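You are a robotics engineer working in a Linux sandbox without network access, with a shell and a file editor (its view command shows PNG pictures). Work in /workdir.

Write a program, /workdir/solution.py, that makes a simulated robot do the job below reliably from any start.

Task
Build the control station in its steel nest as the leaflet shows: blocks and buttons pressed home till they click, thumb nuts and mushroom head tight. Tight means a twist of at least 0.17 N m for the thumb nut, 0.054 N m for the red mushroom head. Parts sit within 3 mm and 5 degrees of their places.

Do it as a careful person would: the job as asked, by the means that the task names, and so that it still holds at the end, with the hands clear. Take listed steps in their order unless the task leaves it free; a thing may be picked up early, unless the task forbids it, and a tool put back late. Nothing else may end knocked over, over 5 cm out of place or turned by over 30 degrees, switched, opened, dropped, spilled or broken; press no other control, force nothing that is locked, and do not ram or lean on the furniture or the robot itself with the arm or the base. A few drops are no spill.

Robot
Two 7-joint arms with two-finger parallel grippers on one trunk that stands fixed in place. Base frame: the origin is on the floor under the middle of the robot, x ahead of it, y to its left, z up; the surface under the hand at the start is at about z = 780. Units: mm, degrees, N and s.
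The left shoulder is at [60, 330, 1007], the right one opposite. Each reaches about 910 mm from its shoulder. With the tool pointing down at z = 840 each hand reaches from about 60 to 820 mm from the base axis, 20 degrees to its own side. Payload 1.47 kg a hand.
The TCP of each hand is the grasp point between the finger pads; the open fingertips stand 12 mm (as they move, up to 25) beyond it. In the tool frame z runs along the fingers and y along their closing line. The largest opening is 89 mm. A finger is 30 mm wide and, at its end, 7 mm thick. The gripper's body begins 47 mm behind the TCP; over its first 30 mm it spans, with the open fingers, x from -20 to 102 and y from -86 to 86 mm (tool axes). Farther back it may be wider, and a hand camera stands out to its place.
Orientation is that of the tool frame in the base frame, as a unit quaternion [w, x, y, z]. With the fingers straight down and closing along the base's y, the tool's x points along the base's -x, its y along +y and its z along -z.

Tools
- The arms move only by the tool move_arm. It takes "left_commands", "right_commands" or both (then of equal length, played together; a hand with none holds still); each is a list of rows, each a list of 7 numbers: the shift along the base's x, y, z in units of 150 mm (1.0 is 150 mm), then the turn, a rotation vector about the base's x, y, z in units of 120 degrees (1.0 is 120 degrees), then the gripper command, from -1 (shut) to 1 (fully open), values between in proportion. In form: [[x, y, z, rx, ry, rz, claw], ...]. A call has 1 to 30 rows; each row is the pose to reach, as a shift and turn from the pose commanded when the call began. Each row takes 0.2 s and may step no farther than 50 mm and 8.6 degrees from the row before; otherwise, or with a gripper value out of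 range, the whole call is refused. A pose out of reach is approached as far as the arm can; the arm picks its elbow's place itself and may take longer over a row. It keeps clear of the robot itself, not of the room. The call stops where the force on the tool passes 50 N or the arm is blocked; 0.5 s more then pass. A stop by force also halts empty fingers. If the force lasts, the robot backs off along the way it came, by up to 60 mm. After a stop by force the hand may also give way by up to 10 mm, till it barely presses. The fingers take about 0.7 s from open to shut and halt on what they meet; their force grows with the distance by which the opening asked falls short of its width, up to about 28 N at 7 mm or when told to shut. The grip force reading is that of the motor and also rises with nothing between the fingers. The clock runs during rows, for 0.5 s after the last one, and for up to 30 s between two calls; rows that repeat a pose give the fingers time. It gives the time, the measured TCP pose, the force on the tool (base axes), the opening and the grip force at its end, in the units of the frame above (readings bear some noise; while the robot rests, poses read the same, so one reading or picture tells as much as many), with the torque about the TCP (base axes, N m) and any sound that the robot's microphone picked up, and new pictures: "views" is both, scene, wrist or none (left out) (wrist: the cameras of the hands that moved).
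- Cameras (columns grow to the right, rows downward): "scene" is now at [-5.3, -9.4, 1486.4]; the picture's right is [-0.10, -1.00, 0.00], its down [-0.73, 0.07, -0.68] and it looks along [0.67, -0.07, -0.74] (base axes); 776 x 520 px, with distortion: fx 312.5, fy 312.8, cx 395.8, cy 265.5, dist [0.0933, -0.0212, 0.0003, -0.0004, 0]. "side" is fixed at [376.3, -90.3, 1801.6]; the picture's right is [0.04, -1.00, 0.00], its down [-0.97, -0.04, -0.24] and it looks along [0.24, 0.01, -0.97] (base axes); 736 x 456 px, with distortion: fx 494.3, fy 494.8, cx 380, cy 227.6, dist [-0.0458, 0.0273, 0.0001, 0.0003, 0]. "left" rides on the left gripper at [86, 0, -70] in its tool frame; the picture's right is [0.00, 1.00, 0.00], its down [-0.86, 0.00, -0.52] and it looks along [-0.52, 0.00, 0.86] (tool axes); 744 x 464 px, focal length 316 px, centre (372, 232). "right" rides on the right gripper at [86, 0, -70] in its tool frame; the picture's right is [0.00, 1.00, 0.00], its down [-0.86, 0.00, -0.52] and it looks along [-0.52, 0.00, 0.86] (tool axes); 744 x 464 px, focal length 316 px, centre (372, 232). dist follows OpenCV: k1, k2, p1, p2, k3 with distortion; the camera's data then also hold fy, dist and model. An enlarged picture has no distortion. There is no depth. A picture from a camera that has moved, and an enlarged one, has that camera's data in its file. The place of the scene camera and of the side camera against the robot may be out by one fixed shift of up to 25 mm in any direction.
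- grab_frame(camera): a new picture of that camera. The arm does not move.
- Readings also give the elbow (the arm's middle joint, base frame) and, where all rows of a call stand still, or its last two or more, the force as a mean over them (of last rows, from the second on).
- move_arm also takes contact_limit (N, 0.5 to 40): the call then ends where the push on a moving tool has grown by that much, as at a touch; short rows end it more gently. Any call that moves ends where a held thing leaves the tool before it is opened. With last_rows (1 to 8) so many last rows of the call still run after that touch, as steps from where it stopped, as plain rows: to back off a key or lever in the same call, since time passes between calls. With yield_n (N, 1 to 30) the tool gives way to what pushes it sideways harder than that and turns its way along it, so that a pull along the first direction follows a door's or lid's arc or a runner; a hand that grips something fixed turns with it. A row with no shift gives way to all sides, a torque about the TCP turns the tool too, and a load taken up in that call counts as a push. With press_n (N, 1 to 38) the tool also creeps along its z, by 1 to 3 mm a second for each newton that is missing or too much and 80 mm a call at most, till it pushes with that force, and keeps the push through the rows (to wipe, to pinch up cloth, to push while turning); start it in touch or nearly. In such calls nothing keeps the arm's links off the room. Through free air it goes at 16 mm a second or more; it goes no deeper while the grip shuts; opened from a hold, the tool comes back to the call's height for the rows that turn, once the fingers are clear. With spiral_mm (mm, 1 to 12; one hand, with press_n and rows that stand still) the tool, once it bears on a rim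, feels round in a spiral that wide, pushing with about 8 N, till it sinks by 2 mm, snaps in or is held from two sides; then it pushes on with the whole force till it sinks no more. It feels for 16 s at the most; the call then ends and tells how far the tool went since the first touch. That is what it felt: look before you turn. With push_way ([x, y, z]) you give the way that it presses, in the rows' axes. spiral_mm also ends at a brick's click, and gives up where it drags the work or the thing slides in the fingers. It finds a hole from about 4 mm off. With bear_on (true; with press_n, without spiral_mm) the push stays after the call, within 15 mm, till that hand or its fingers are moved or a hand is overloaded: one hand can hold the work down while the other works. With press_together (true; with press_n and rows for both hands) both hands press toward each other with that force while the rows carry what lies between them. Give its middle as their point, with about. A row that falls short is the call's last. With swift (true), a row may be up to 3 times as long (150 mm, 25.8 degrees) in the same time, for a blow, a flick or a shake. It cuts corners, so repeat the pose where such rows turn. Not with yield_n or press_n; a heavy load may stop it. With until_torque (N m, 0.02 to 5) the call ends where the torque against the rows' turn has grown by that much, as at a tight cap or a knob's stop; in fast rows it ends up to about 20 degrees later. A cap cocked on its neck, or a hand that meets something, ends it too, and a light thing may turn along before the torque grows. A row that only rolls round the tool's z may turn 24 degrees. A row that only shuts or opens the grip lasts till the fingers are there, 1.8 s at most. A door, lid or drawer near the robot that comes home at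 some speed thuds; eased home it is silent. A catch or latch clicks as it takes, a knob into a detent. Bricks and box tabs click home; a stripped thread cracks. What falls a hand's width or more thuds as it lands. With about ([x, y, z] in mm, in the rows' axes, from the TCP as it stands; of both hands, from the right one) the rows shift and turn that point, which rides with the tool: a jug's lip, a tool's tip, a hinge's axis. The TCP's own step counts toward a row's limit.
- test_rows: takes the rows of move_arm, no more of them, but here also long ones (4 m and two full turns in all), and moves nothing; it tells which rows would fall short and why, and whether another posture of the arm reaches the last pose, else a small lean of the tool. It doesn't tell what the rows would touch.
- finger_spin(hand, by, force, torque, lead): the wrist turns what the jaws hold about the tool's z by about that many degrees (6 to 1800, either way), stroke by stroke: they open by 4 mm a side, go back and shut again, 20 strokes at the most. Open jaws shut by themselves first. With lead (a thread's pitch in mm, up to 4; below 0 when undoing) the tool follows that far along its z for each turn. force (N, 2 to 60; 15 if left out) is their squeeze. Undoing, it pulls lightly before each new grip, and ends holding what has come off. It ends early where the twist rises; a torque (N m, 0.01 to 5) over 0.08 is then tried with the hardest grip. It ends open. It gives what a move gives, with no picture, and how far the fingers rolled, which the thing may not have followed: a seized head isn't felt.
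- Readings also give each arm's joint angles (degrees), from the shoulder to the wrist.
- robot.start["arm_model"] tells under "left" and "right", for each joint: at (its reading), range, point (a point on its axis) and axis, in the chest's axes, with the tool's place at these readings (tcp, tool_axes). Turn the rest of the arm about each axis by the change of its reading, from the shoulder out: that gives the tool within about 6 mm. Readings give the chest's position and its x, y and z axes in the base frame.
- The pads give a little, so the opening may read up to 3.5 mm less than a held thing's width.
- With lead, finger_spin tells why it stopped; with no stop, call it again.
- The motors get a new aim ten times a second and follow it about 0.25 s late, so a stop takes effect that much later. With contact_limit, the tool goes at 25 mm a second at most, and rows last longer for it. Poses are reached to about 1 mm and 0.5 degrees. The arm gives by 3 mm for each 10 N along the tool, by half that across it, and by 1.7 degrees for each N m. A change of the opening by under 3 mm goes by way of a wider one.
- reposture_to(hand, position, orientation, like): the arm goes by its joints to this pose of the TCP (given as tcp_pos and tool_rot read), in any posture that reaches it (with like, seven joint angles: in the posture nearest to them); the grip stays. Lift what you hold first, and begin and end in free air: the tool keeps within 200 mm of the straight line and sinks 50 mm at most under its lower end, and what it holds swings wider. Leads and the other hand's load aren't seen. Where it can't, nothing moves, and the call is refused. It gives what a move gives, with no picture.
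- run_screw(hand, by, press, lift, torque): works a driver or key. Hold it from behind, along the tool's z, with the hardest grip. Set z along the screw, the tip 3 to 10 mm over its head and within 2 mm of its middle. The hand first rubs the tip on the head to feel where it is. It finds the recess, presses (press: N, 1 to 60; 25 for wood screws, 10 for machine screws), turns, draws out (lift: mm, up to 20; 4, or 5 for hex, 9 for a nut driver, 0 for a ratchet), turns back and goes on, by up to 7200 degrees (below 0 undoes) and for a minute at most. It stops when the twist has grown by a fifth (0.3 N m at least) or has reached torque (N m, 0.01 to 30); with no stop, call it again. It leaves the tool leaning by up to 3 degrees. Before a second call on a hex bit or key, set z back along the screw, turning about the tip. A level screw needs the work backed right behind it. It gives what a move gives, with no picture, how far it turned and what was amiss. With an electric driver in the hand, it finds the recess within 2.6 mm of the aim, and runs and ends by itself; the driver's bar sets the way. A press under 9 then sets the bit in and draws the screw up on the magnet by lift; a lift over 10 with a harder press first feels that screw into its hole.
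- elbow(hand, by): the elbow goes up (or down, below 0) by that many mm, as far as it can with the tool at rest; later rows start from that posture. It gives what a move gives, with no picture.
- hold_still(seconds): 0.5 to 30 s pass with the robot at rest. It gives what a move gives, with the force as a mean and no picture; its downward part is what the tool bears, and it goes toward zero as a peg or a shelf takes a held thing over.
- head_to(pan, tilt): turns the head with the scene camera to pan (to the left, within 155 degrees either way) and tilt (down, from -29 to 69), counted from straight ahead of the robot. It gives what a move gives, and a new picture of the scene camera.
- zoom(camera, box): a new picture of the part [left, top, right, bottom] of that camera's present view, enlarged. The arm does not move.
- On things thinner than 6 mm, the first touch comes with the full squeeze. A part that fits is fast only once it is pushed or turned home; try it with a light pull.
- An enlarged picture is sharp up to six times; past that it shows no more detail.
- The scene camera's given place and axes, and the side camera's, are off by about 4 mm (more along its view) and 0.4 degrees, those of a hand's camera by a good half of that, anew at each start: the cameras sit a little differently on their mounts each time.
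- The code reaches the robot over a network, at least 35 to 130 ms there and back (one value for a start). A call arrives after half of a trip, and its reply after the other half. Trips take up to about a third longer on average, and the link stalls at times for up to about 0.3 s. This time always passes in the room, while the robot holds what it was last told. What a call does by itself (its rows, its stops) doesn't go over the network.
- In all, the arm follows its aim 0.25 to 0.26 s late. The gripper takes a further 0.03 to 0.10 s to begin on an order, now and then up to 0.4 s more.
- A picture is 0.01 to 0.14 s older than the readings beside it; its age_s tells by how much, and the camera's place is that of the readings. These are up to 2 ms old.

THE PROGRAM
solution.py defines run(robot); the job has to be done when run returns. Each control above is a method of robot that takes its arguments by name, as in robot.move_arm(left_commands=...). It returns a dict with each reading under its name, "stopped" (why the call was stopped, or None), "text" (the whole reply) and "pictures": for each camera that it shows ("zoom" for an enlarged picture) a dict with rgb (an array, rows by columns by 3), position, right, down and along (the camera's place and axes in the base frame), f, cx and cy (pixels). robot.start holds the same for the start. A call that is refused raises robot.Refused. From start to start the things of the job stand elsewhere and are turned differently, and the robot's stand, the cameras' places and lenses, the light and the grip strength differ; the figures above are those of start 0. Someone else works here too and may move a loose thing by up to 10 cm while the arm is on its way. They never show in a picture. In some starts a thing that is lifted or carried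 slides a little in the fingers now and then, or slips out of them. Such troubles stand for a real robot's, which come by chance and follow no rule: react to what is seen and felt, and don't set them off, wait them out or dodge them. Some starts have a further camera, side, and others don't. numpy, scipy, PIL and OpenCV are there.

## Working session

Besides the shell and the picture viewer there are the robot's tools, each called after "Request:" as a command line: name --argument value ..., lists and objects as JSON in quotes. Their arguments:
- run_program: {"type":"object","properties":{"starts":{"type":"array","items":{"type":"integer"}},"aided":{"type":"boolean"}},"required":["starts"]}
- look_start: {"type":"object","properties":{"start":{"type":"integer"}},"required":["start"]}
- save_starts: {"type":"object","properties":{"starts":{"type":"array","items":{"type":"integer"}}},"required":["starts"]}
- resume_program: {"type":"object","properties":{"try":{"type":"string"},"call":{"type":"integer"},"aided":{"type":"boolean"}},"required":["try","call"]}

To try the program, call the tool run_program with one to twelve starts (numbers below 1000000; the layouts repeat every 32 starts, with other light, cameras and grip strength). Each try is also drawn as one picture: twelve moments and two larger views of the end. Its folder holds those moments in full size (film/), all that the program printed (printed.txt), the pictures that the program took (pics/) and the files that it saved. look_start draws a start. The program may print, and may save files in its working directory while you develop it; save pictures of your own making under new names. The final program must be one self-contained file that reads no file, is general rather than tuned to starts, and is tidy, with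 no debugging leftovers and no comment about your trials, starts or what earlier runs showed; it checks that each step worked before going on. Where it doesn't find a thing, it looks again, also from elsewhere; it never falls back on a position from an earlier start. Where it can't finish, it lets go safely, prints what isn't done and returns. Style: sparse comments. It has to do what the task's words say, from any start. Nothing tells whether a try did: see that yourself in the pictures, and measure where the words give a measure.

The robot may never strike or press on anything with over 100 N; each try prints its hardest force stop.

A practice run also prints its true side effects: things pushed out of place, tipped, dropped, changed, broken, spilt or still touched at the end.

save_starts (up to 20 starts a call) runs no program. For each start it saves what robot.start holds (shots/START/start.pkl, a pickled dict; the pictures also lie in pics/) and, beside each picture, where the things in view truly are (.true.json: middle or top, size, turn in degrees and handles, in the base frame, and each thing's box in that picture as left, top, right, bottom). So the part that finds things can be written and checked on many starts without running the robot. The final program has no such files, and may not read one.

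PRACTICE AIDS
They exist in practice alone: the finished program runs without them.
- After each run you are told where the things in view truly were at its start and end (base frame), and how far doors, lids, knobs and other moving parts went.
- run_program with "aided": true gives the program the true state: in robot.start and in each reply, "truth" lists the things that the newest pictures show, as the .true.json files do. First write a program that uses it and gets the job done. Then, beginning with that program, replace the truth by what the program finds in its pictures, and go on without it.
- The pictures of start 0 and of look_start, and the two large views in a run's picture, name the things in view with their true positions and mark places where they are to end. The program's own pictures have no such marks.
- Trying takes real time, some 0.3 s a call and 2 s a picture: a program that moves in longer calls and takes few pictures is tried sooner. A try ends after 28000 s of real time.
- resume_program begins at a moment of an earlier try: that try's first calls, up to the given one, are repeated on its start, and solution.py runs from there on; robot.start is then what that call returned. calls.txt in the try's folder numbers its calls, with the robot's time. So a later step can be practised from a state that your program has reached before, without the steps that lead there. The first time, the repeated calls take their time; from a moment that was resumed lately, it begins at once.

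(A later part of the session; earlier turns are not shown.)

```bash
cd /workdir; cat dev/d_arm.py dev/e_bench.py
```

```text
# ---------------------------------------------------------------- arms

class Arm:
    def __init__(self, robot, name):
        self.robot, self.name = robot, name
        self.side = 1 if name == "left" else -1
        self.shoulder = vec(*robot.start["chest position"]) + (60, 330 * self.side, 0)
        self.rest = tool_pose([330, 430 * self.side, 1090], -90 * self.side)
        self.lens, self.camera_offsets = Lens(), []
        self.claw, self.held, self.clicks = FULL_OPENING, None, 0
        self.read(robot.start)

    def read(self, reply, aim=None):
        """Takes in the readings, and averages them into an estimate of the commanded pose."""
        w, x, y, z = reply[self.name + "_tool_rot"]
        self.pose = Pose(reply[self.name + "_tcp_pos"], Rotation.from_quat([x, y, z, w]).as_matrix())
        self.force = vec(*reply[self.name + "_contact_force"])
        self.torque = vec(*reply[self.name + "_wrist_torque"])
        self.width = reply[self.name + "_gripper_width"]
        self.joints = reply[self.name + "_joint angles"]
        self.stopped = reply["stopped"] or ""
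        self.clicks += "snap" in reply["text"] or "click" in reply["text"]
        if aim is None or self.stopped or not self.pose.near(aim, 3, 1.5):
            self.aim, self.trust = self.pose, 1
            return
        self.trust = min(self.trust + 1, 4)
        turn = rot(rotvec_of(self.pose.R @ aim.R.T) / self.trust)
        self.aim = Pose(aim.p + (self.pose.p - aim.p) / self.trust, turn @ aim.R)

    def posture(self, pose):
        """Distance from shoulder to wrist, and the wrist's twist, with the elbow up."""
        z = pose.R[:, 2]
        out = pose.p - WRIST_BEHIND * z - self.shoulder
        forearm = unit(out) - 0.9 * UP * np.sqrt(max(0, 1 - (np.linalg.norm(out) / 725) ** 2))
        aside = unit(forearm - (forearm @ z) * z)
        twist = np.degrees(np.arctan2(aside @ pose.R[:, 1], aside @ pose.R[:, 0]))
        return np.linalg.norm(out - WRIST_ASIDE * aside), twist

    def strain(self, pose):
        """Zero for an easy pose, infinite for one out of reach."""
        stretch, twist = self.posture(pose)
        if not 200 < stretch < WRIST_REACH or abs(twist) > MOST_TWIST or pose.p[0] < 280:
            return np.inf
        return max(0, stretch - 600) / 15 + max(0, abs(twist) - 130) / 20 + abs(twist) / 400

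    def unwound_yaw(self, pose, twist):
        nominal = twist + 180 + bearing(pose.p - self.shoulder)
        return nominal + wrap(tool_yaw(pose) - nominal)

    def path(self, goals, step=45, turn=8):
        """Poses along straight lines that turn the way the wrist allows."""
        pose, poses = self.aim, []
        yaw = self.unwound_yaw(pose, self.side * self.joints[6])
        for goal in goals:
            if poses and goal.near(pose, 0.1, 0.1):
                continue
            small = goal.near(pose, 100, 20)
            swing = wrap(tool_yaw(goal) - yaw) if small else self.unwound_yaw(goal, self.posture(goal)[1]) - yaw
            tilt = rotvec_of(about_z(-swing) @ goal.R @ pose.R.T)
            count = int(1 + max(np.linalg.norm(goal.p - pose.p) / step, (abs(swing) + np.linalg.norm(tilt)) / turn))
            for t in np.arange(1, count + 1) / count:
                poses.append(Pose(pose.p + t * (goal.p - pose.p), about_z(t * swing) @ rot(t * tilt) @ pose.R))
            pose, yaw = goal, yaw + swing
        return poses

    def send(self, shifts, aim=None, **options):
        claw = float(np.clip(2 * self.claw / FULL_OPENING - 1, -1, 1))
        rows = [[float(v) for v in vec(*shift) / ROW_UNITS] + [claw] for shift in shifts]
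        self.read(self.robot.move_arm(**{self.name + "_commands": rows}, **options), aim)
        if "left the tool" in self.stopped:
            raise Trouble("it slipped out of the fingers")

    def play(self, poses, **options):
        """Runs the poses as rows; False if the robot stopped on the way."""
        while poses:
            shifts = []
            for pose in poses[:30]:
                turn = rotvec_of(pose.R @ self.aim.R.T)
                if np.linalg.norm(turn) > 150 and shifts:
                    break
                shifts.append((*pose.p - self.aim.p, *turn))
            self.send(shifts, poses[len(shifts) - 1], **options)
            if self.stopped:
                return False
            poses = poses[len(shifts):]
        return True

    def move(self, *goals, step=45):
        brisk = self.held is None and step == 45
        poses = self.path(goals, 60, 16) if brisk else self.path(goals, step)
        if not self.play(poses + poses[-1:], swift=brisk):
            raise Trouble("the arm was stopped: " + self.stopped)

    def settle(self, goal, mm=0.35, tries=4):
        for _ in range(tries):
            self.move(goal, step=20)
            if np.linalg.norm((self.pose.p - goal.p)[:2]) < mm:
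                break

    def feel(self, goal, force):
        """Moves till it touches something; True if it did."""
        return not self.play(self.path([goal], 5), contact_limit=force)

    def press(self, force, rows=6, **options):
        self.send([[0] * 6] * rows, press_n=force, push_way=[0, 0, -1], **options)

    def grip(self, opening):
        self.claw = opening
        self.send([[0] * 6] * 2, self.aim)

    def roll(self, degrees, step=23.5, **options):
        count = int(np.ceil(abs(degrees) / step))
        turns = np.outer(np.linspace(0, degrees, count + 1)[1:], self.aim.R[:, 2])
        self.send([(0, 0, 0, *turn) for turn in turns], self.aim @ Pose(R=about_z(degrees)), **options)

    def take_posture(self, pose):
        x, y, z, w = Rotation.from_matrix(pose.R).as_quat()
        like = [-self.side * bearing(pose.p - self.shoulder), 0, 0, 110, 0, 65, self.side * self.posture(pose)[1]]
        self.read(self.robot.reposture_to(hand=self.name, position=pose.p.tolist(),
                                          orientation=[float(v) for v in (w, x, y, z)], like=[float(v) for v in like]))

    def view(self, box):
        picture = self.robot.zoom(camera=self.name, box=[int(round(v)) for v in box])["pictures"]["zoom"]
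        self.camera_offsets.append(picture["position"] - self.pose(CAMERA.p))
        return View(picture, self.lens, self.width, self.camera_offsets)

    def look(self, *clouds, margin=14):
        """An enlarged picture that holds these points."""
        local = (self.pose @ CAMERA @ self.lens.mount).inverse()(np.vstack(clouds))
        pixels = PICTURE / 2 + FOCAL * local[:, :2] / np.maximum(local[:, 2:], 20)
        low, high = np.clip(pixels.min(0) - margin, 0, PICTURE), np.clip(pixels.max(0) + margin, 0, PICTURE)
        half = PICTURE / 2 * np.clip(((high - low) / PICTURE).max(), 1 / 4, 1)
        middle = np.clip((low + high) / 2, half, PICTURE - half)
        return self.view([*(middle - half), *(middle + half)])


# ---------------------------------------------------------------- the bench

FIXTURES = [NEST, *TRAYS]
PARTS = [BOX, COVER, MUSHROOM, *BLOCKS.values(), *BUTTONS.values(), NUT, NUT, GLAND, GLAND]
WORK_AREA = (280, -660), (920, 720)
SURE, DOUBTFUL = 0.42, 0.28
RIM_WIDTHS = (2.6, 0), (-2.6, 0), (0, 2.6), (0, -2.6)


class Bench:
    """Where the things of the job are, and what else is in the way."""

    def __init__(self):
        self.height = 780.0
        self.fixed, self.loose, self.built = [], [], []
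        self.clutter, self.bare = np.zeros((0, 3)), np.zeros((0, 3))

    @property
    def things(self):
        return self.fixed + self.loose + self.built

    def missing(self):
        shapes = FIXTURES + PARTS
        for thing in self.things:
            shapes.remove(thing.shape)
        return shapes

    def placed(self, shape):
        return next(thing for thing in self.fixed + self.built if thing.shape is shape)

    def floor(self, point):
        in_tray = any(thing.shape in TRAYS and thing.covers(point, -2) for thing in self.fixed)
        return self.height + 4 * in_tray

    def around(self, thing, without=None):
        return [other for other in self.things if other is not thing and other is not without
                and np.linalg.norm(other.middle - thing.middle) < other.shape.radius + thing.shape.radius + 50]

    def obstacles(self, without=None):
        points = np.vstack([self.clutter, *[thing.cloud for thing in self.things if thing is not without]])
        return points[points[:, 2] > self.height + 5.5]

    def laid(self, thing):
        """The thing lying flat on the face that is nearest to the bench."""
        ups = [thing.pose.R @ rest[2] for rest in thing.shape.rests]
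        up = max(ups, key=lambda v: v[2])
        pose = nudged(thing.pose, np.r_[0, 0, 0, unit(np.cross(up, UP)) * angle_between(up, UP)], thing.middle)
        floor = self.height if thing.shape in FIXTURES else self.floor(thing.middle)
        return Thing(thing.shape, pose.raised(floor - pose(thing.shape.cloud)[:, 2].min()))

    def refined(self, thing, views, reaches=(3, 2, 1.2)):
        """Fits the thing as it would stand on the bench, or else as it may lean on something."""
        others = self.around(thing)
        level = fit(self.laid(thing), views, (4, 4, 0.1, 0.1, 0.1, 10), others, reaches)
        if thing.shape in TRAYS:
            slips = [Thing(thing.shape, level.pose @ Pose([x, y, 0])) for x, y in RIM_WIDTHS]
            return best([level] + [fit(slip, views, (2, 2, 0.1, 0.1, 0.1, 1), others, (1.5, 1)) for slip in slips])
        return plainer(level, fit(thing, views, (4, 4, 3, 6, 6, 10), others, reaches))

    def candidates(self, shape, overhead, rests, floors, count):
        large, found = shape.radius > 50, []
        taken = [] if shape in TRAYS else [thing for thing in self.things if thing.shape not in TRAYS]
        taken = [thing for thing in taken if len(floors) == 1 or thing.shape.radius < 50]
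        for rest, floor in product(rests, floors):
            for pose in overhead.proposals(shape, rest, floor, count, taken):
                thing = Thing(shape, pose)
                found.append(fit(thing, showing(thing, overhead.views, 8 if large else 4), (6, 6, 3, 1, 1, 10),
                                 self.around(thing), (12, 8, 5, 3, 2) if large else (5, 3, 2)))
        found = sorted(found, key=lambda thing: -thing.score)[:1 if large else 3]
        return [self.best_turned(thing) for thing in found if thing.score > 0.12]

    def best_turned(self, thing):
        shape = thing.shape
        period = 360 if thing.pose.tilt > 30 else 360 / shape.symmetry if shape.symmetry else 1
        turned = [Thing(shape, nudged(thing.pose, vec(0, 0, 0, 0, 0, yaw), thing.middle))
                  for yaw in np.arange(0, period, 180 if shape.radius > 50 else 30)]
        return best(self.refined(other, thing.views, (5, 3, 2, 1.2)) for other in turned)

    def review(self, views):
        """Refits what the views show, and forgets loose parts that are gone from their places."""
        for thing in self.fixed + self.loose:
            seen = [view for view in showing(thing, views, 8 if thing.shape.radius > 50 else 5)
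                    if view.outline(thing, self.around(thing))[2] > 0.6]
            if len(seen) > 1:
                found = self.refined(thing, seen)
                if found.score > DOUBTFUL:
                    thing.adopt(found)
                elif thing in self.loose:
                    self.loose.remove(thing)

    def search(self, views, area, fallen=False, least=SURE):
        """Looks in the views for all that is missing; fallen things may lie any way up, and on the work."""
        overhead = Overhead(views, *area)
        floors = [self.height + z for z in ((2, 16, 62) if fallen else (2,))]
        for large in (True, False):
            found = [thing for shape in dict.fromkeys(self.missing()) if (shape.radius > 50) == large
                     for thing in self.candidates(shape, overhead, shape.rests if fallen else shape.rests[:1],
                                                  floors, 2 if large else 3 if fallen else 7)]
            for thing in sorted(found, key=lambda thing: -thing.score):
                twin = any(np.linalg.norm(thing.middle - other.middle) < 16 for other in self.loose + self.built)
                if thing.shape in self.missing() and thing.score > least and (large or not twin):
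                    (self.fixed if thing.shape in FIXTURES else self.loose).append(thing)
        self.tidy()

    def tidy(self):
        """Drops the stereo points that belong to known things."""
        for thing in self.things:
            low = self.clutter[:, 2] < thing.cloud[:, 2].max() + (9 if thing.shape in TRAYS else 50)
            self.clutter = self.clutter[~(low & thing.covers(self.clutter, 13 if thing.shape.radius > 50 else 8))]

    def map_out(self, views):
        self.clutter = solid_points(views, self.height + 15)
        self.tidy()
        overhead = Overhead(views, *WORK_AREA)
        room = overhead.CELL * ndimage.distance_transform_edt(overhead.layer(WOOD, self.height) > 0.7)
        self.bare = np.dstack([overhead.grid, room])[::5, ::5].reshape(-1, 3)
```

```bash
cd /workdir; cat dev/f_plan.py
```

```text
# ---------------------------------------------------------------- grips and paths

HOVER, LEAST_GAP = 55, 0.8


class Grip:
    """A way to hold a shape: the tool's pose in the shape's frame, with the pads' ends at a height over its foot."""

    def __init__(self, width, turn, aside, height, lean, play, cost):
        self.width, self.opening, self.cost = width, width + play, cost
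        self.coaxial = aside == 0 and lean == 0
        self.pose = tool_pose(about_z(turn % 180) @ [aside, 0, height], turn, lean) @ Pose([0, 0, -tip_reach(width)])


def grips(width, turns, asides, heights, leans=(0, 12, 22), plays=(12, 7), cost=0):
    """All combinations; the earlier a choice is listed, the better."""
    return [Grip(width, turn, aside, height, lean, play,
                 cost + abs(aside - asides[0]) / np.ptp(asides) * 2 + 1.5 * heights.index(height) + lean / 8 + k / 2)
            for turn, aside, height, lean, (k, play) in product(turns, asides, heights, leans, enumerate(plays))]


GRIPS = {BOX: grips(56, (0, 180), (0, -20, 20, -40, 40), (13, 18), plays=(16, 8)),
         COVER: grips(56, (0, 180), (0, -20, 20, -40, 40), (6, 12), plays=(16, 8)),
         GLAND: grips(20, (0, 180), (9, 12, 0), (6, 11.5, 15)),
         NUT: grips(24, (0,), (0, -7, 7), (5, 8, 11.5), (0, 12, 22, 30)),
         MUSHROOM: grips(40, (0,), (0, -7, 7), (7, 11.5), (0, 12, 22, 30)),
         **{shape: grips(29, (0,), (0, -8, 8), (13.5, 16, 9), (0, 12, 22, 30)) for shape in BUTTONS.values()},
         **{shape: grips(20, (90,), (0, -6, 6, -12, 12), (16, 21, 25), (0, 12, 22, 30))
            + grips(BLOCK_LENGTHS[colour], (0,), (0, -8, 8), (16, 21, 25), (0, 12, 22, 30), cost=1)
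            for colour, shape in BLOCKS.items()}}


def spins(shape):
    count = shape.symmetry or 24
    return [Pose(R=about_z(360 * k / count)) for k in range(count)]


def hand_boxes(opening, width):
    """Low and high corners, in the tool frame, of one side of the hand as it closes from opening to width."""
    tip, half = tip_reach(width), opening / 2
    boxes = vec((-15, 15, width / 2, half + 8, tip), (-8, 8, width / 2, half + 14, tip - 10),
                (-14, 14, 0, half + 16, tip - 38), (-14, 14, 0, half + 52, tip - 55),
                (-28, 28, 0, 56 + opening / 3, -45), (0, 103, 0, 22, -55), (-55, 55, 0, 60, -77))
    return np.c_[boxes[:, [0, 2]], np.full(len(boxes), -250)], boxes[:, [1, 3, 4]]


def gap(points, low, high):
    outside = np.maximum(np.maximum(low - points[:, None], points[:, None] - high), 0)
    return np.sqrt((outside ** 2).sum(-1).min(initial=1e4))


class Room:
    """The obstacles as they are now, but for one thing."""

    def __init__(self, bench, without=None):
        self.bench, self.points = bench, bench.obstacles(without)
        self.tree = KDTree(self.points[:, :2])

    def near(self, pose, radius):
        return self.points[self.tree.query_ball_point(pose.p[:2], radius)]

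    def for_hand(self, tool, opening, width):
        low, high = hand_boxes(opening, width)
        rise = np.minimum(low * tool.R[2], high * tool.R[2])
        lowest = tool.p[2] + (rise[:, 0] + rise[:, 2] - high[:, 1] * abs(tool.R[2, 1])).min()
        points = self.near(tool, 135 + 150 * np.hypot(*tool.R[2, :2]))
        local = tool.inverse()(points[points[:, 2] > lowest - 15])
        local[:, 1] = abs(local[:, 1])
        slim = (local[:, 0] < 30) & (local[:, 0] > -30) & (local[:, 1] < high[0, 1] + 25)
        return min(gap(local[slim | (local[:, 2] < -15)], low, high), lowest - self.bench.floor(tool.p), 15)

    def for_load(self, shape, pose):
        points = self.near(Pose(pose(shape.middle)), shape.radius + 20)
        return gap(pose.inverse()(points), shape.low, shape.high)

    def for_arm(self, arm, tool):
        if arm.held:
            return min(self.for_hand(tool, arm.width, arm.width), self.for_load(arm.held.shape, tool @ arm.held.pose))
        return self.for_hand(tool, max(arm.claw, arm.width), min(arm.claw, arm.width))

    def lifted(self, arm, tool):
        return next((tool.raised(z) for z in range(0, 200, 10) if self.for_arm(arm, tool.raised(z)) > 8), tool)

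    def crowding(self, tool, grip):
        """How tight it is for the hand here, and on its way down."""
        room = self.for_hand(tool, grip.opening, grip.width)
        if room > LEAST_GAP and tool.R[2, 2] > -0.99:
            room = min(room, *[self.for_hand(tool.raised(z), grip.opening, grip.width) for z in (15, 35)])
        return max(0, 6 / room - 1) if room > LEAST_GAP else np.inf


def effort(arm, tool):
    return max(arm.strain(tool), arm.strain(tool.raised(HOVER)))


class Site:
    """A pose of a shape, with the best spin of each grip there."""

    def __init__(self, room, shape, pose):
        self.room, self.shape, self.pose, self.known = room, shape, pose, {}

    def best(self, arm, grip):
        if (arm, grip) not in self.known:
            tools = [(self.pose @ spin @ grip.pose, spin) for spin in spins(self.shape)]
            found = np.inf, None
            for cost, tool, spin in sorted(((effort(arm, tool), tool, spin) for tool, spin in tools), key=first):
                if cost < found[0] - 0.3:
                    found = min(found, (cost + self.room.crowding(tool, grip), spin), key=first)
            self.known[arm, grip] = found
        return self.known[arm, grip]


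class Transfer:
    def __init__(self, cost, arm, grip, source, goal):
        self.cost, self.arm, self.grip = cost, arm, grip
        self.pick_spin, self.goal_spin = source.best(arm, grip)[1], goal.best(arm, grip)[1]
        self.goal = goal.pose @ self.goal_spin


def best_transfer(arms, source, goal, limit=np.inf):
    found = None
    for grip in sorted(GRIPS[source.shape], key=lambda grip: grip.cost):
        for arm in arms:
            cost = grip.cost
            for site in (source, goal):
                cost += site.best(arm, grip)[0] if cost < limit else 0
            if cost < limit:
                found, limit = Transfer(cost, arm, grip, source, goal), cost
    return found


def free_spots(room, shape, near):
    """Upright poses on bare bench, the handiest first."""
    bare = room.bench.bare
    bare = bare[bare[:, 2] > min(shape.radius, 40) + 6]
    spare = np.minimum(bare[:, 2] + 15, room.tree.query(bare[:, :2])[0]) - min(shape.radius, 40)
    merit = np.linalg.norm(bare[:, :2] - near[:2], axis=1) - 6 * spare.clip(max=50) + 2 * (400 - bare[:, 0]).clip(0)
    chosen = []
    for x, y, _ in bare[spare > 15][np.argsort(merit[spare > 15])]:
        if all(np.hypot(x - a, y - b) > 55 for a, b in chosen):
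            chosen.append((x, y))
            for yaw in (90, 0, 45, 135, 270, 180) if shape.symmetry else (0,):
                pose = upright([x, y, room.bench.height], yaw)
                if room.for_load(shape, pose) > 12:
                    yield pose


def route(arm, room, goal):
    """Way points to the goal, as low as keeps the hand and its load clear."""
    start = arm.aim

    def drawn_in(pose):
        out = (pose.p - arm.shoulder) * [1, 1, 0]
        return pose.shifted(-unit(out) * np.clip(np.linalg.norm(out) - 520, 0, 160))

    hanging = start.p[2] - (start @ arm.held.pose)(arm.held.shape.cloud)[:, 2].min() if arm.held else 26
    reach = max(WRIST_REACH, arm.posture(start)[0], arm.posture(goal)[0]) + 4
    options = []
    for z in max(room.bench.height + 44 + hanging, min(start.p[2], goal.p[2])) + vec(0, 15, 30, 50, 75, 110, 160):
        up, over = start.at_height(max(z, start.p[2])), goal.at_height(max(z, goal.p[2]))
        for ways in ([up, over], [up, drawn_in(up), drawn_in(over), over]):
            poses = arm.path(ways, 20, 10)[len(arm.path([up], 20, 10)) - 1:]
            if all(arm.posture(pose)[0] < reach for pose in poses):
                options.append((min(room.for_arm(arm, pose) for pose in poses), ways + [goal]))
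                if options[-1][0] > 12:
                    return options[-1][1]
    gap_left, ways = max(options, key=first, default=(0, None))
    if gap_left < LEAST_GAP:
        raise Trouble("there is no clear way")
    return ways
```

```bash
cd /workdir; cat dev/g_task.py dev/z_debug.py dev/make.sh
```

```text
# ---------------------------------------------------------------- the job

class Step:
    """A part's seat on its base; it meets the base at entry over that seat, and a thread begins at thread."""

    def __init__(self, shape, base, offset, entry, hover=42, push=8, click=False, thread=0, pitch=0, torque=0):
        self.shape, self.base, self.offset, self.entry, self.hover = shape, base, offset, entry, hover
        self.push, self.click, self.thread, self.pitch, self.torque = push, click, thread, pitch, torque
        self.part = None

    def seat(self, bench):
        return bench.placed(self.base).pose @ self.offset


def leaflet():
    return [Step(BOX, NEST, Pose([0, 0, 10]), 8),
            *[Step(BLOCKS[colour], BOX, Pose([x, 0, 4]), 7, push=15, click=True) for colour, x in PLACES.items()],
            *[Step(GLAND, BOX, about_end @ Pose([104.5, 0, 10]), 20) for about_end in spins(BLOCKS[RED])],
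            Step(COVER, BOX, Pose([0, 0, 30]), 17, hover=48),
            *[Step(NUT, COVER, Pose([x, 0, 22]), 14, thread=6, pitch=1, torque=0.26) for x in STUDS],
            *[Step(BUTTONS[colour], COVER, Pose([x, 0, 12]), 10, push=14, click=True) for colour, x in PLACES.items()],
            Step(MUSHROOM, BUTTONS[RED], Pose([0, 0, 28]), 10, thread=5, pitch=1.25, torque=0.11)]


SURVEY_BOX = 140, 0, 604, 289
STATIONS = [((560, 480, 320), -90, 0), ((560, 300, 320), -90, 0), ((530, 130, 320), -90, 0), ((470, 130, 260), 15, -20),
            ((530, 150, 320), 90, 0), ((560, 350, 320), 90, 0), ((480, 380, 260), 45, -20)]
FEEL_AROUND = np.r_[[[0, 0, 0]], rim(1, 0.5)[::2], 2 * rim(1, 0.5)[1::2]]


class Builder:
    def __init__(self, robot):
        self.arms = [Arm(robot, "left"), Arm(robot, "right")]
        self.bench, self.steps = Bench(), leaflet()
        self.last_seen = {}

    # ---- getting about

    def park(self, arm):
        if not arm.pose.near(arm.rest, 10, 10):
            arm.move(*route(arm, Room(self.bench), arm.rest))

    def go(self, arm, goal):
        for other in self.arms:
            if other is not arm:
                self.park(other)
        room = Room(self.bench)
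        arm.move(*route(arm, room, room.lifted(arm, goal)))

    # ---- finding things

    def stereo_views(self, arm, pose):
        views = []
        for side in (-1, 1):
            self.go(arm, pose.shifted(side * about_z(tool_yaw(pose)) @ [14, 26, 0]))
            views.append(arm.view(SURVEY_BOX))
        return views

    def survey(self, shift=(0, 0, 0)):
        views = []
        for arm in self.arms:
            arm.claw = FULL_OPENING
            for (x, y, z), yaw, lean in STATIONS:
                place = vec(x, y * arm.side, self.bench.height + z) + shift
                views += self.stereo_views(arm, tool_pose(place, yaw * arm.side, lean))
        return views

    def finger_close_up(self, arm):
        for yaw in (-50, 50, -90):
            self.go(arm, tool_pose([430, 250 * arm.side, self.bench.height + 150], yaw * arm.side))
            view = arm.look(arm.pose(vec(*product((-15, 15), (-59, 59), (-22, 14)))), margin=18)
            view.fingers = Thing(finger_shape(FULL_OPENING), view.tool)
            if calibrate_on_fingers(view) > 0.75:
                return view
        raise Trouble("the hand camera does not show its fingers clearly")

    def get_ready(self):
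        bench = self.bench
        for arm in self.arms:
            arm.grip(FULL_OPENING)
            arm.take_posture(arm.rest)
        close_ups = [self.finger_close_up(arm) for arm in self.arms]
        views = self.survey()
        for arm in self.arms:
            balance(arm.lens, [view for view in views if view.lens is arm.lens])
        bench.search(views, WORK_AREA)
        for rough, reaches in ((True, (6, 4, 3, 2, 1.5)), (False, (2, 1.5, 1))):
            level = [bench.laid(thing) for thing in bench.things
                     if thing.shape not in TRAYS and (rough or thing.level)]
            bench.height += calibrate(close_ups, views, level, reaches)
            bench.review(views)
        bench.search(views, WORK_AREA)
        bench.map_out(views)

    def look_around(self, point):
        arm = min(self.arms, key=lambda arm: np.linalg.norm(point - arm.shoulder))
        out = (point - arm.shoulder) * [1, 1, 0]
        place = arm.shoulder + unit(out) * np.clip(np.linalg.norm(out) - 30, 350, 580)
        arm.claw, views = FULL_OPENING, []
        for turn in (-60, 60):
            views += self.stereo_views(arm, tool_pose([*place[:2], self.bench.height + 250], bearing(out) + turn))
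        return views

    def find(self, shape):
        """Looks near where it last was, then over the whole bench, then from other places."""
        bench = self.bench
        for round_ in range(4):
            if any(thing.shape is shape for thing in bench.loose + bench.fixed):
                return
            if round_ == 0 and shape in self.last_seen:
                point = self.last_seen.pop(shape)
                views, area = self.look_around(point), (point[:2] - 170, point[:2] + 170)
            elif 0 < round_ < 3:
                views, area = self.survey((-40 * (round_ - 1), 0, -30 * (round_ - 1))), WORK_AREA
            else:
                continue
            bench.review(views)
            bench.search(views, area)
            if not any(thing.shape is shape for thing in bench.loose + bench.fixed):
                bench.search(views, area, fallen=True)
        raise Trouble("it was not found")

    def confirm(self, arm, part):
        view = arm.look(part.cloud, margin=25)
        for views in [[view] + part.views[:4]] * (not part.level) + [[view]]:
            found = self.bench.refined(part, views)
            if judge(found, [view], self.bench.around(part)) > SURE:
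                return part.adopt(found)
        self.bench.loose.remove(part)
        self.last_seen[part.shape] = part.middle
        raise Trouble("it is no longer where it was")

    def sight_base(self, view, step, load):
        base = self.bench.placed(step.base)
        found = fit(base, [view], (2, 2, 0.05, 0.05, 0.05, 1), self.bench.around(base) + [load], (4, 2.5, 1.5, 1, 0.7))
        if found.score > DOUBTFUL:
            moved = found.pose @ base.pose.inverse()
            for thing in self.bench.built if base in self.bench.built and base.shape.symmetry else [base]:
                thing.pose = moved @ thing.pose

    # ---- handling

    def sight_load(self, arm, view, fresh=False):
        """Updates where the part sits in the fingers; True if it had shifted."""
        load, axes = Thing(arm.held.shape, view.tool @ arm.held.pose), about_z(tool_yaw(view.tool))
        level = fit(load, [view], (1.5, 1, 0.05, 0.05, 0.05, 1), (), (2.5, 1.5, 1, 0.7), axes)
        found = level
        if fresh or not level.pose.near(load.pose, 0.5, 1) or level.score < arm.held.score - 0.12:
            starts = [nudged(load.pose, np.r_[0, 0, -drop, turn * axes[:, 1]], view.tool.p + 15 * view.tool.R[:, 2])
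                      for drop, turn in product((0, 4), (0, -10, 10))]
            free = best(fit(Thing(load.shape, start), [view], (3, 0.5, 3, 1, 8, 1), (), axes=axes) for start in starts)
            found = plainer(level, free) if fresh else best([level, free])
        if found.score < DOUBTFUL:
            raise Trouble("it sits badly in the fingers")
        arm.held.pose, arm.held.score = view.tool.inverse() @ found.pose, found.score
        return not found.pose.near(load.pose, 0.4, 1)

    def pick(self, part, transfer):
        arm, grip = transfer.arm, transfer.grip
        arm.claw = grip.opening
        self.go(arm, (part.pose @ transfer.pick_spin @ grip.pose).raised(HOVER))
        self.confirm(arm, part)
        pose = part.pose @ transfer.pick_spin
        tool = pose @ grip.pose
        if effort(arm, tool) + Room(self.bench, part).crowding(tool, grip) == np.inf:
            raise Trouble("there is no room for this grip")
        arm.move(tool.raised(HOVER - 10))
        if arm.feel(tool, 4) and not arm.pose.near(tool, 2, 3):
            self.bench.loose.remove(part)
            self.last_seen[part.shape] = part.middle
            raise Trouble("something is in the way of the fingers")
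        arm.grip(0)
        self.bench.loose.remove(part)
        self.last_seen[part.shape] = part.middle
        if abs(arm.width - grip.width + 1) > 3.5:
            raise Trouble("the fingers missed it")
        arm.held = Thing(part.shape, arm.pose.inverse() @ pose)
        try:
            self.sight_load(arm, arm.look(part.cloud), fresh=True)
        except Trouble:
            arm.held = None
            raise
        arm.move(arm.aim.raised(25), step=12)

    def let_go(self, arm, opening):
        part = Thing(arm.held.shape, arm.pose @ arm.held.pose)
        arm.held = None
        arm.grip(opening)
        return part

    def put_down(self, arm, pose, opening):
        self.go(arm, pose.raised(HOVER) @ arm.held.pose.inverse())
        self.sight_load(arm, arm.look((arm.pose @ arm.held.pose)(arm.held.shape.cloud)))
        tool = pose @ arm.held.pose.inverse()
        if arm.feel(tool.raised(-4), 3) and arm.pose.p[2] > tool.p[2] + 4:
            self.bench.clutter = np.r_[self.bench.clutter, (arm.pose @ arm.held.pose)(arm.held.shape.corners[::2])]
            raise Trouble("the spot is taken")
        self.bench.loose.append(self.bench.laid(self.let_go(arm, opening)))
        arm.move(arm.aim.raised(HOVER), step=20)

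    def plan(self, step):
        """The next move of a part: to its seat, or to a spot from where it can get there."""
        shape, routes = step.shape, []
        for part in [thing for thing in self.bench.loose if thing.shape is shape]:
            room = Room(self.bench, part)
            source, goal = Site(room, shape, part.pose), Site(room, shape, step.seat(self.bench).raised(step.thread))
            direct = best_transfer(self.arms, source, goal, 14)
            routes += [(direct.cost, part, direct, True)] if direct else []
            if not direct or direct.cost > 9:
                for spot in islice(free_spots(room, shape, (part.pose.p + goal.pose.p) / 2), 24):
                    stop = Site(room, shape, spot)
                    onward = best_transfer(self.arms, stop, goal, 12)
                    there = onward and best_transfer(self.arms, source, stop, 20)
                    if there:
                        routes.append((5 + max(there.cost, onward.cost), part, there, False))
                        break
        if not routes:
            raise Trouble("no hand can get hold of it")
        return min(routes, key=first)[1:]

    # ---- assembling

    def enter(self, arm, step, transfer):
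        """Brings the held part over its seat and lowers it in with a light push."""
        def tool(height):
            return (step.seat(self.bench) @ transfer.goal_spin).raised(height) @ arm.held.pose.inverse()

        def load():
            return Thing(step.shape, arm.pose @ arm.held.pose)

        large = step.shape.radius > 50
        for offsets in (FEEL_AROUND[:1], FEEL_AROUND[:7], FEEL_AROUND):
            over = tool(step.hover)
            self.go(arm, min((over @ Pose([0, y * large, 0]) for y in (-70, 70)), key=arm.strain))
            window = self.bench.placed(step.base).cloud
            window = window[np.linalg.norm(window - step.seat(self.bench).p, axis=1) < step.shape.radius + 35]
            view = arm.look(load().cloud, window)
            self.sight_load(arm, view)
            self.sight_base(view, step, load())
            if effort(arm, tool(step.thread)) + Room(self.bench).crowding(tool(step.thread), transfer.grip) == np.inf:
                raise Trouble("it cannot be put in with this hold")
            arm.move(tool(step.hover))
            for offset in offsets:
                arm.settle(tool(step.entry + 3).shifted(offset))
                if not offset.any() and self.sight_load(arm, arm.look(load().cloud)):
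                    arm.settle(tool(step.entry + 3))
                arm.press(3, rows=5 + int(step.entry - step.thread) // 3)
                if load().pose.p[2] - step.seat(self.bench).p[2] < step.entry - 2.8:
                    return
                arm.move(arm.aim.raised(4), step=20)
        raise Trouble("it does not go in")

    def verify(self, arm, part, step, height=0):
        """Checks in a picture that the part is at its seat; if it is not, it counts as loose."""
        arm.move(arm.aim.raised(45), step=20)
        view = arm.look(part.cloud, margin=40)
        self.sight_base(view, step, part)
        seat = step.seat(self.bench).raised(height)
        expected = Thing(step.shape, min((seat @ spin for spin in spins(step.shape)),
                                         key=lambda pose: np.linalg.norm(pose.R - part.pose.R)))
        found = fit(expected, [view], (1, 1, 0.3, 0.3, 0.3, 1), self.bench.around(expected), (2.5, 1.5, 1))
        if found.score < DOUBTFUL or not found.pose.near(expected.pose, 3 if step.base is NEST else 1.8, 4):
            self.last_seen[part.shape] = part.middle
            raise Trouble("it is not in its place")
        return found

    def screw(self, arm, step, grip):
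        """Turns the part down its thread stroke by stroke, and the last bit gently."""
        def tool(twist):
            place = step.seat(self.bench).raised(height).p
            return upright(place, twist + 180 + bearing(place - arm.shoulder)) @ grip.pose

        height, opening = step.thread, grip.width + 9
        for _ in range(int(step.thread / step.pitch * 360 / 290) + 5):
            arm.grip(opening)
            arm.roll(arm.side * arm.joints[6] - 145)
            arm.settle(tool(145).raised(-0.5), 0.6, 2)
            arm.grip(0)
            if abs(arm.width - grip.width) > 4:
                raise Trouble("it has come off its thread")
            start = arm.joints[6]
            arm.roll(290, until_torque=0.45 * step.torque)
            height = max(0, height - abs(arm.joints[6] - start) / 360 * step.pitch)
            if arm.stopped:
                break
        else:
            raise Trouble("the thread does not take")
        arm.grip(opening)
        arm.roll(arm.side * arm.joints[6] - 60)
        arm.settle(tool(60), 0.6, 2)
        arm.grip(0)
        for _ in range(60):
            arm.roll(2.5)
            if arm.torque @ arm.pose.R[:, 2] < -step.torque:
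                break
        arm.grip(opening)

    def install(self, arm, step, transfer):
        clicks = arm.clicks
        self.enter(arm, step, transfer)
        if not step.thread:
            arm.press(step.push, rows=8)
            if step.click and arm.clicks == clicks:
                arm.press(step.push + 10, rows=8)
        part = self.let_go(arm, transfer.grip.opening)
        if step.thread:
            part = self.verify(arm, part, step, step.thread)
            grip = next(grip for grip in GRIPS[step.shape] if grip.coaxial)
            arm = min(self.arms, key=lambda other: other.posture(part.pose @ grip.pose)[0] + 25 * (other is not arm))
            arm.claw = grip.opening
            tool = upright(part.pose.p, 145 + 180 + bearing(part.pose.p - arm.shoulder)) @ grip.pose
            self.go(arm, tool.raised(30))
            arm.feel(tool, 4)
            self.screw(arm, step, grip)
        step.part = self.verify(arm, part, step)
        self.bench.built.append(step.part)

    def recover(self):
        for arm in self.arms:
            if arm.held and arm.width < 10:
                self.last_seen[arm.held.shape], arm.held = (arm.pose @ arm.held.pose).p, None
            if arm.held:
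                arm.move(arm.aim.raised(30), step=20)
                room, shape = Room(self.bench), arm.held.shape
                poses = (spot @ spin for spot in free_spots(room, shape, arm.pose.p) for spin in spins(shape))
                pose = next(pose for pose in poses if effort(arm, pose @ arm.held.pose.inverse()) < 2)
                self.put_down(arm, pose, arm.width + 12)
            elif arm.pose.p[2] < self.bench.height + 120:
                arm.grip(max(arm.claw, arm.width + 6))
                arm.move(arm.aim.raised(50), step=20)

    def carry_out(self, step):
        for _ in range(10):
            try:
                self.recover_if_needed()
                self.find(step.shape)
                part, transfer, direct = self.plan(step)
                self.pick(part, transfer)
                if direct:
                    return self.install(transfer.arm, step, transfer)
                self.put_down(transfer.arm, transfer.goal, transfer.grip.opening)
            except Trouble as trouble:
                print(f"{step.shape.name}: {trouble}")
                self.troubled = True
        raise Trouble("too many tries")

    troubled = False

    def recover_if_needed(self):
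        if self.troubled:
            self.recover()
            self.troubled = False


def run(robot):
    builder = Builder(robot)
    try:
        builder.get_ready()
        builder.find(NEST)
        for step in builder.steps:
            builder.carry_out(step)
    except Trouble as trouble:
        print("Stopped:", trouble)
    for arm in builder.arms:
        builder.park(arm)
    left = [step.shape.name for step in builder.steps if step.part is None]
    print("Not done: " + ", ".join(left) if left else "The control station is built.")


# ======== debug hooks (development only)
import pickle, time, traceback, functools
np.set_printoptions(suppress=True, linewidth=200, precision=2)
NAMES={'steel nest':NEST,'station box':BOX,'station cover':COVER,'cable gland':GLAND,'thumb nut':NUT,'red mushroom head':MUSHROOM,'green contact block':BLOCKS[GREEN],'blue lamp block':BLOCKS[BLUE],'red contact block':BLOCKS[RED],'green run button':BUTTONS[GREEN],'blue pilot lens':BUTTONS[BLUE],'stop actuator':BUTTONS[RED],'housing tray':TRAYS[0],'button tray':TRAYS[1]}
class D: clock=0; n=0; truth=[]; log=[]; calls=0; out=None; t0=time.time(); views=[]
def say(*a):
    if D.out is None: D.out=open('log.txt','w')
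    print('[%4.0f c%d]'%(D.clock,D.calls),*a,file=D.out,flush=True)
class Spy:
    def __init__(s,r): s.r=r; s.start=r.start; s.Refused=r.Refused
    def __getattr__(s,name):
        def f(**k):
            D.calls+=1
            r=getattr(s.r,name)(**k); D.clock=r.get('clock',D.clock)
            if name=='zoom': D.truth=r.get('truth') or []
            else:
                x=[l for l in r['text'].split('\n') if not l.startswith(('left','right','chest','head','clock'))]
                if x: say('   >',name,[l[:150] for l in x])
            return r
        return f
def truth_of(shape,pose,T):
    c=pose(shape.middle); tt=[t for t in T if NAMES.get(t['name']) is shape]
    if not tt: return 'no truth'
    t=min(tt,key=lambda t:np.linalg.norm(c-t['centre']))
    return 'err xy %s foot %.1f yaw %.1f tilt %.1f/%s'%((c-t['centre'])[:2].round(1),pose(shape.cloud)[:,2].min()-t['foot_top_z'][0],wrap(pose.yaw-t['yaw'],360/shape.symmetry) if shape.symmetry else 0,pose.tilt,t.get('tilt'))
def hook(cls,name):
    def deco(g):
        f=getattr(cls,name)
        setattr(cls,name,lambda *a,**k:g(f,*a,**k)); return g
    return deco
@hook(Arm,'view')
def _(f,arm,box):
    v=f(arm,box); D.n+=1; v.n=D.n; v.truth=D.truth; v.marks=[]
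    D.log.append(dict(n=D.n,jpg=cv2.imencode('.jpg',v.rgb[...,::-1],[1,93])[1].tobytes(),given=(v.given.p,v.given.R),f=v.focal,centre=v.centre,hand=arm.name,w=arm.width,truth=D.truth,marks=v.marks,clock=D.clock,tcp=arm.pose.p))
    return v
def mark(view,tag,thing):
    view.marks.append((tag,thing.shape.name,thing.pose.p,thing.pose.R))
    say(' ',tag,'#%d'%view.n,thing.shape.name,'sc %.2f'%thing.score,thing.pose.p.round(1),truth_of(thing.shape,thing.pose,view.truth))
@hook(Builder,'get_ready')
def _(f,b):
    f(b); T=[t for e in D.log for t in e['truth']]
    say('height %.2f'%b.bench.height,'missing',[s.name for s in b.bench.missing()],'clutter',len(b.bench.clutter),[(a.lens.mount.p,rotvec_of(a.lens.mount.R)) for a in b.arms],'real %.0f'%(time.time()-D.t0))
    for t in b.bench.things: say('  ',t.shape.name,'%.2f'%t.score,t.level,t.pose.p.round(),round(t.pose.yaw),truth_of(t.shape,t.pose,T))
    D.bench=([(t.shape.name,t.pose.p,t.pose.R) for t in b.bench.things],b.bench.clutter,b.bench.bare,b.bench.height)
@hook(Builder,'plan')
def _(f,b,step):
    part,t,direct=r=f(b,step); g=t.grip
    say('PLAN',step.shape.name,part.pose.p.round(),'direct' if direct else 'relay to %s'%t.goal.p.round(),t.arm.name,'cost %.1f'%t.cost,'w',g.width,'op',g.opening,(g.pose@Pose([0,0,tip_reach(g.width)])).p.round(1),'lean %.0f'%(180-g.pose.tilt),'real %.0f'%(time.time()-D.t0)); return r
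@hook(Arm,'look')
def _(f,arm,*a,**k):
    D.view=f(arm,*a,**k); return D.view
@hook(Builder,'confirm')
def _(f,b,arm,part):
    try: f(b,arm,part)
    finally: mark(D.view,'confirm' if part.level else 'confirm(free)',part)
@hook(Builder,'sight_load')
def _(f,b,arm,view,fresh=False):
    r=None
    try: r=f(b,arm,view,fresh); return r
    finally:
        t=Thing(arm.held.shape,view.tool@arm.held.pose); t.score=arm.held.score; mark(view,'load',t); say('      inhand',arm.held.pose.p,rotvec_of((about_z(-tool_yaw(view.tool))@t.pose.R)@about_z(tool_yaw(view.tool)-t.pose.yaw))[:2],'w',arm.width,'shifted' if r else '')
@hook(Builder,'sight_base')
def _(f,b,view,step,load):
    base=b.bench.placed(step.base); p=base.pose; f(b,view,step,load); base.score=judge(base,[view],b.bench.around(base)+[load]); mark(view,'base',base); say('      moved',base.pose.p-p.p,round(wrap(base.pose.yaw-p.yaw),2))
@hook(Builder,'verify')
def _(f,b,arm,part,step,height=0):
    r=part
    try: r=f(b,arm,part,step,height); return r
    finally: mark(D.view,'verify' if r is not part else 'verify FAILED',r); say('      off seat',r.pose.p-step.seat(b.bench).p)
@hook(Builder,'enter')
def _(f,b,arm,step,t):
    D.seat=lambda:step.seat(b.bench); return f(b,arm,step,t)
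@hook(Arm,'press')
def _(f,arm,force,*a,**k):
    o=lambda:((arm.pose@arm.held.pose).p-D.seat().p).round(1) if arm.held else arm.pose.p
    o0=o(); f(arm,force,*a,**k); say('  press',force,o0,'->',o(),'F',arm.force,'w',arm.width)
@hook(Arm,'settle')
def _(f,arm,goal,*a,**k):
    c=D.calls; f(arm,goal,*a,**k); say('  settle',D.calls-c,(arm.pose.p-goal.p).round(1),rotvec_of(arm.pose.R@goal.R.T).round(1))
@hook(Arm,'feel')
def _(f,arm,goal,*a,**k):
    r=f(arm,goal,*a,**k); say('  feel',r,(arm.pose.p-goal.p).round(1),'j',arm.joints,'posture',np.round(arm.posture(arm.pose))); return r
@hook(Arm,'roll')
def _(f,arm,deg,*a,**k):
    j=arm.joints[6]; f(arm,deg,*a,**k)
    if arm.claw==0: say('  roll %.0f did %.1f'%(deg,arm.side*(j-arm.joints[6])),arm.pose.p,'T',arm.torque,'F',arm.force,'w',arm.width)
@hook(Arm,'move')
def _(f,arm,*goals,**k):
    f(arm,*goals,**k)
    if not arm.pose.near(goals[-1],2.5,1.5): say('  MOVE OFF',arm.name,arm.pose.p-goals[-1].p,goals[-1].p,arm.joints)
_init=Trouble.__init__
def _ti(s,*a): _init(s,*a); say('TROUBLE',*a)
Trouble.__init__=_ti
@hook(Bench,'search')
def _(f,b,views,area,*a,**k):
    before=list(b.things); t0=time.time(); f(b,views,area,*a,**k)
    if len(before)>8:
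        T=[t for v in views for t in v.truth]; say('search',a,k,'%.0fs'%(time.time()-t0),'views',[v.n for v in views][::3],'missing',[s.name for s in b.missing()])
        for t in b.things:
            if t not in before: say('   found',t.shape.name,'%.2f'%t.score,t.pose.p.round(),truth_of(t.shape,t.pose,T))
_binit=Builder.__init__
def _bi(s,r): _binit(s,r); D.b=s
Builder.__init__=_bi
_run=run
def run(robot):
    try: _run(Spy(robot))
    except Exception: say(traceback.format_exc()); print(traceback.format_exc()[-600:])
    say('END real %.0f'%(time.time()-D.t0))
    pickle.dump((D.log,{a.name:(a.lens.mount.p,a.lens.mount.R,a.lens.gain) for a in D.b.arms},getattr(D,'bench',None)),open('views.pkl','wb'))
cd /workdir; cat dev/[a-g]_*.py > dev/clean.py; if [ "$1" = clean ]; then cp dev/clean.py solution.py; else cat dev/clean.py dev/z_debug.py $1 > solution.py; fi; python3 -c "import solution" && wc -l solution.py
```

```bash
cd /workdir; sh dev/make.sh
```

```text
1673 solution.py
```

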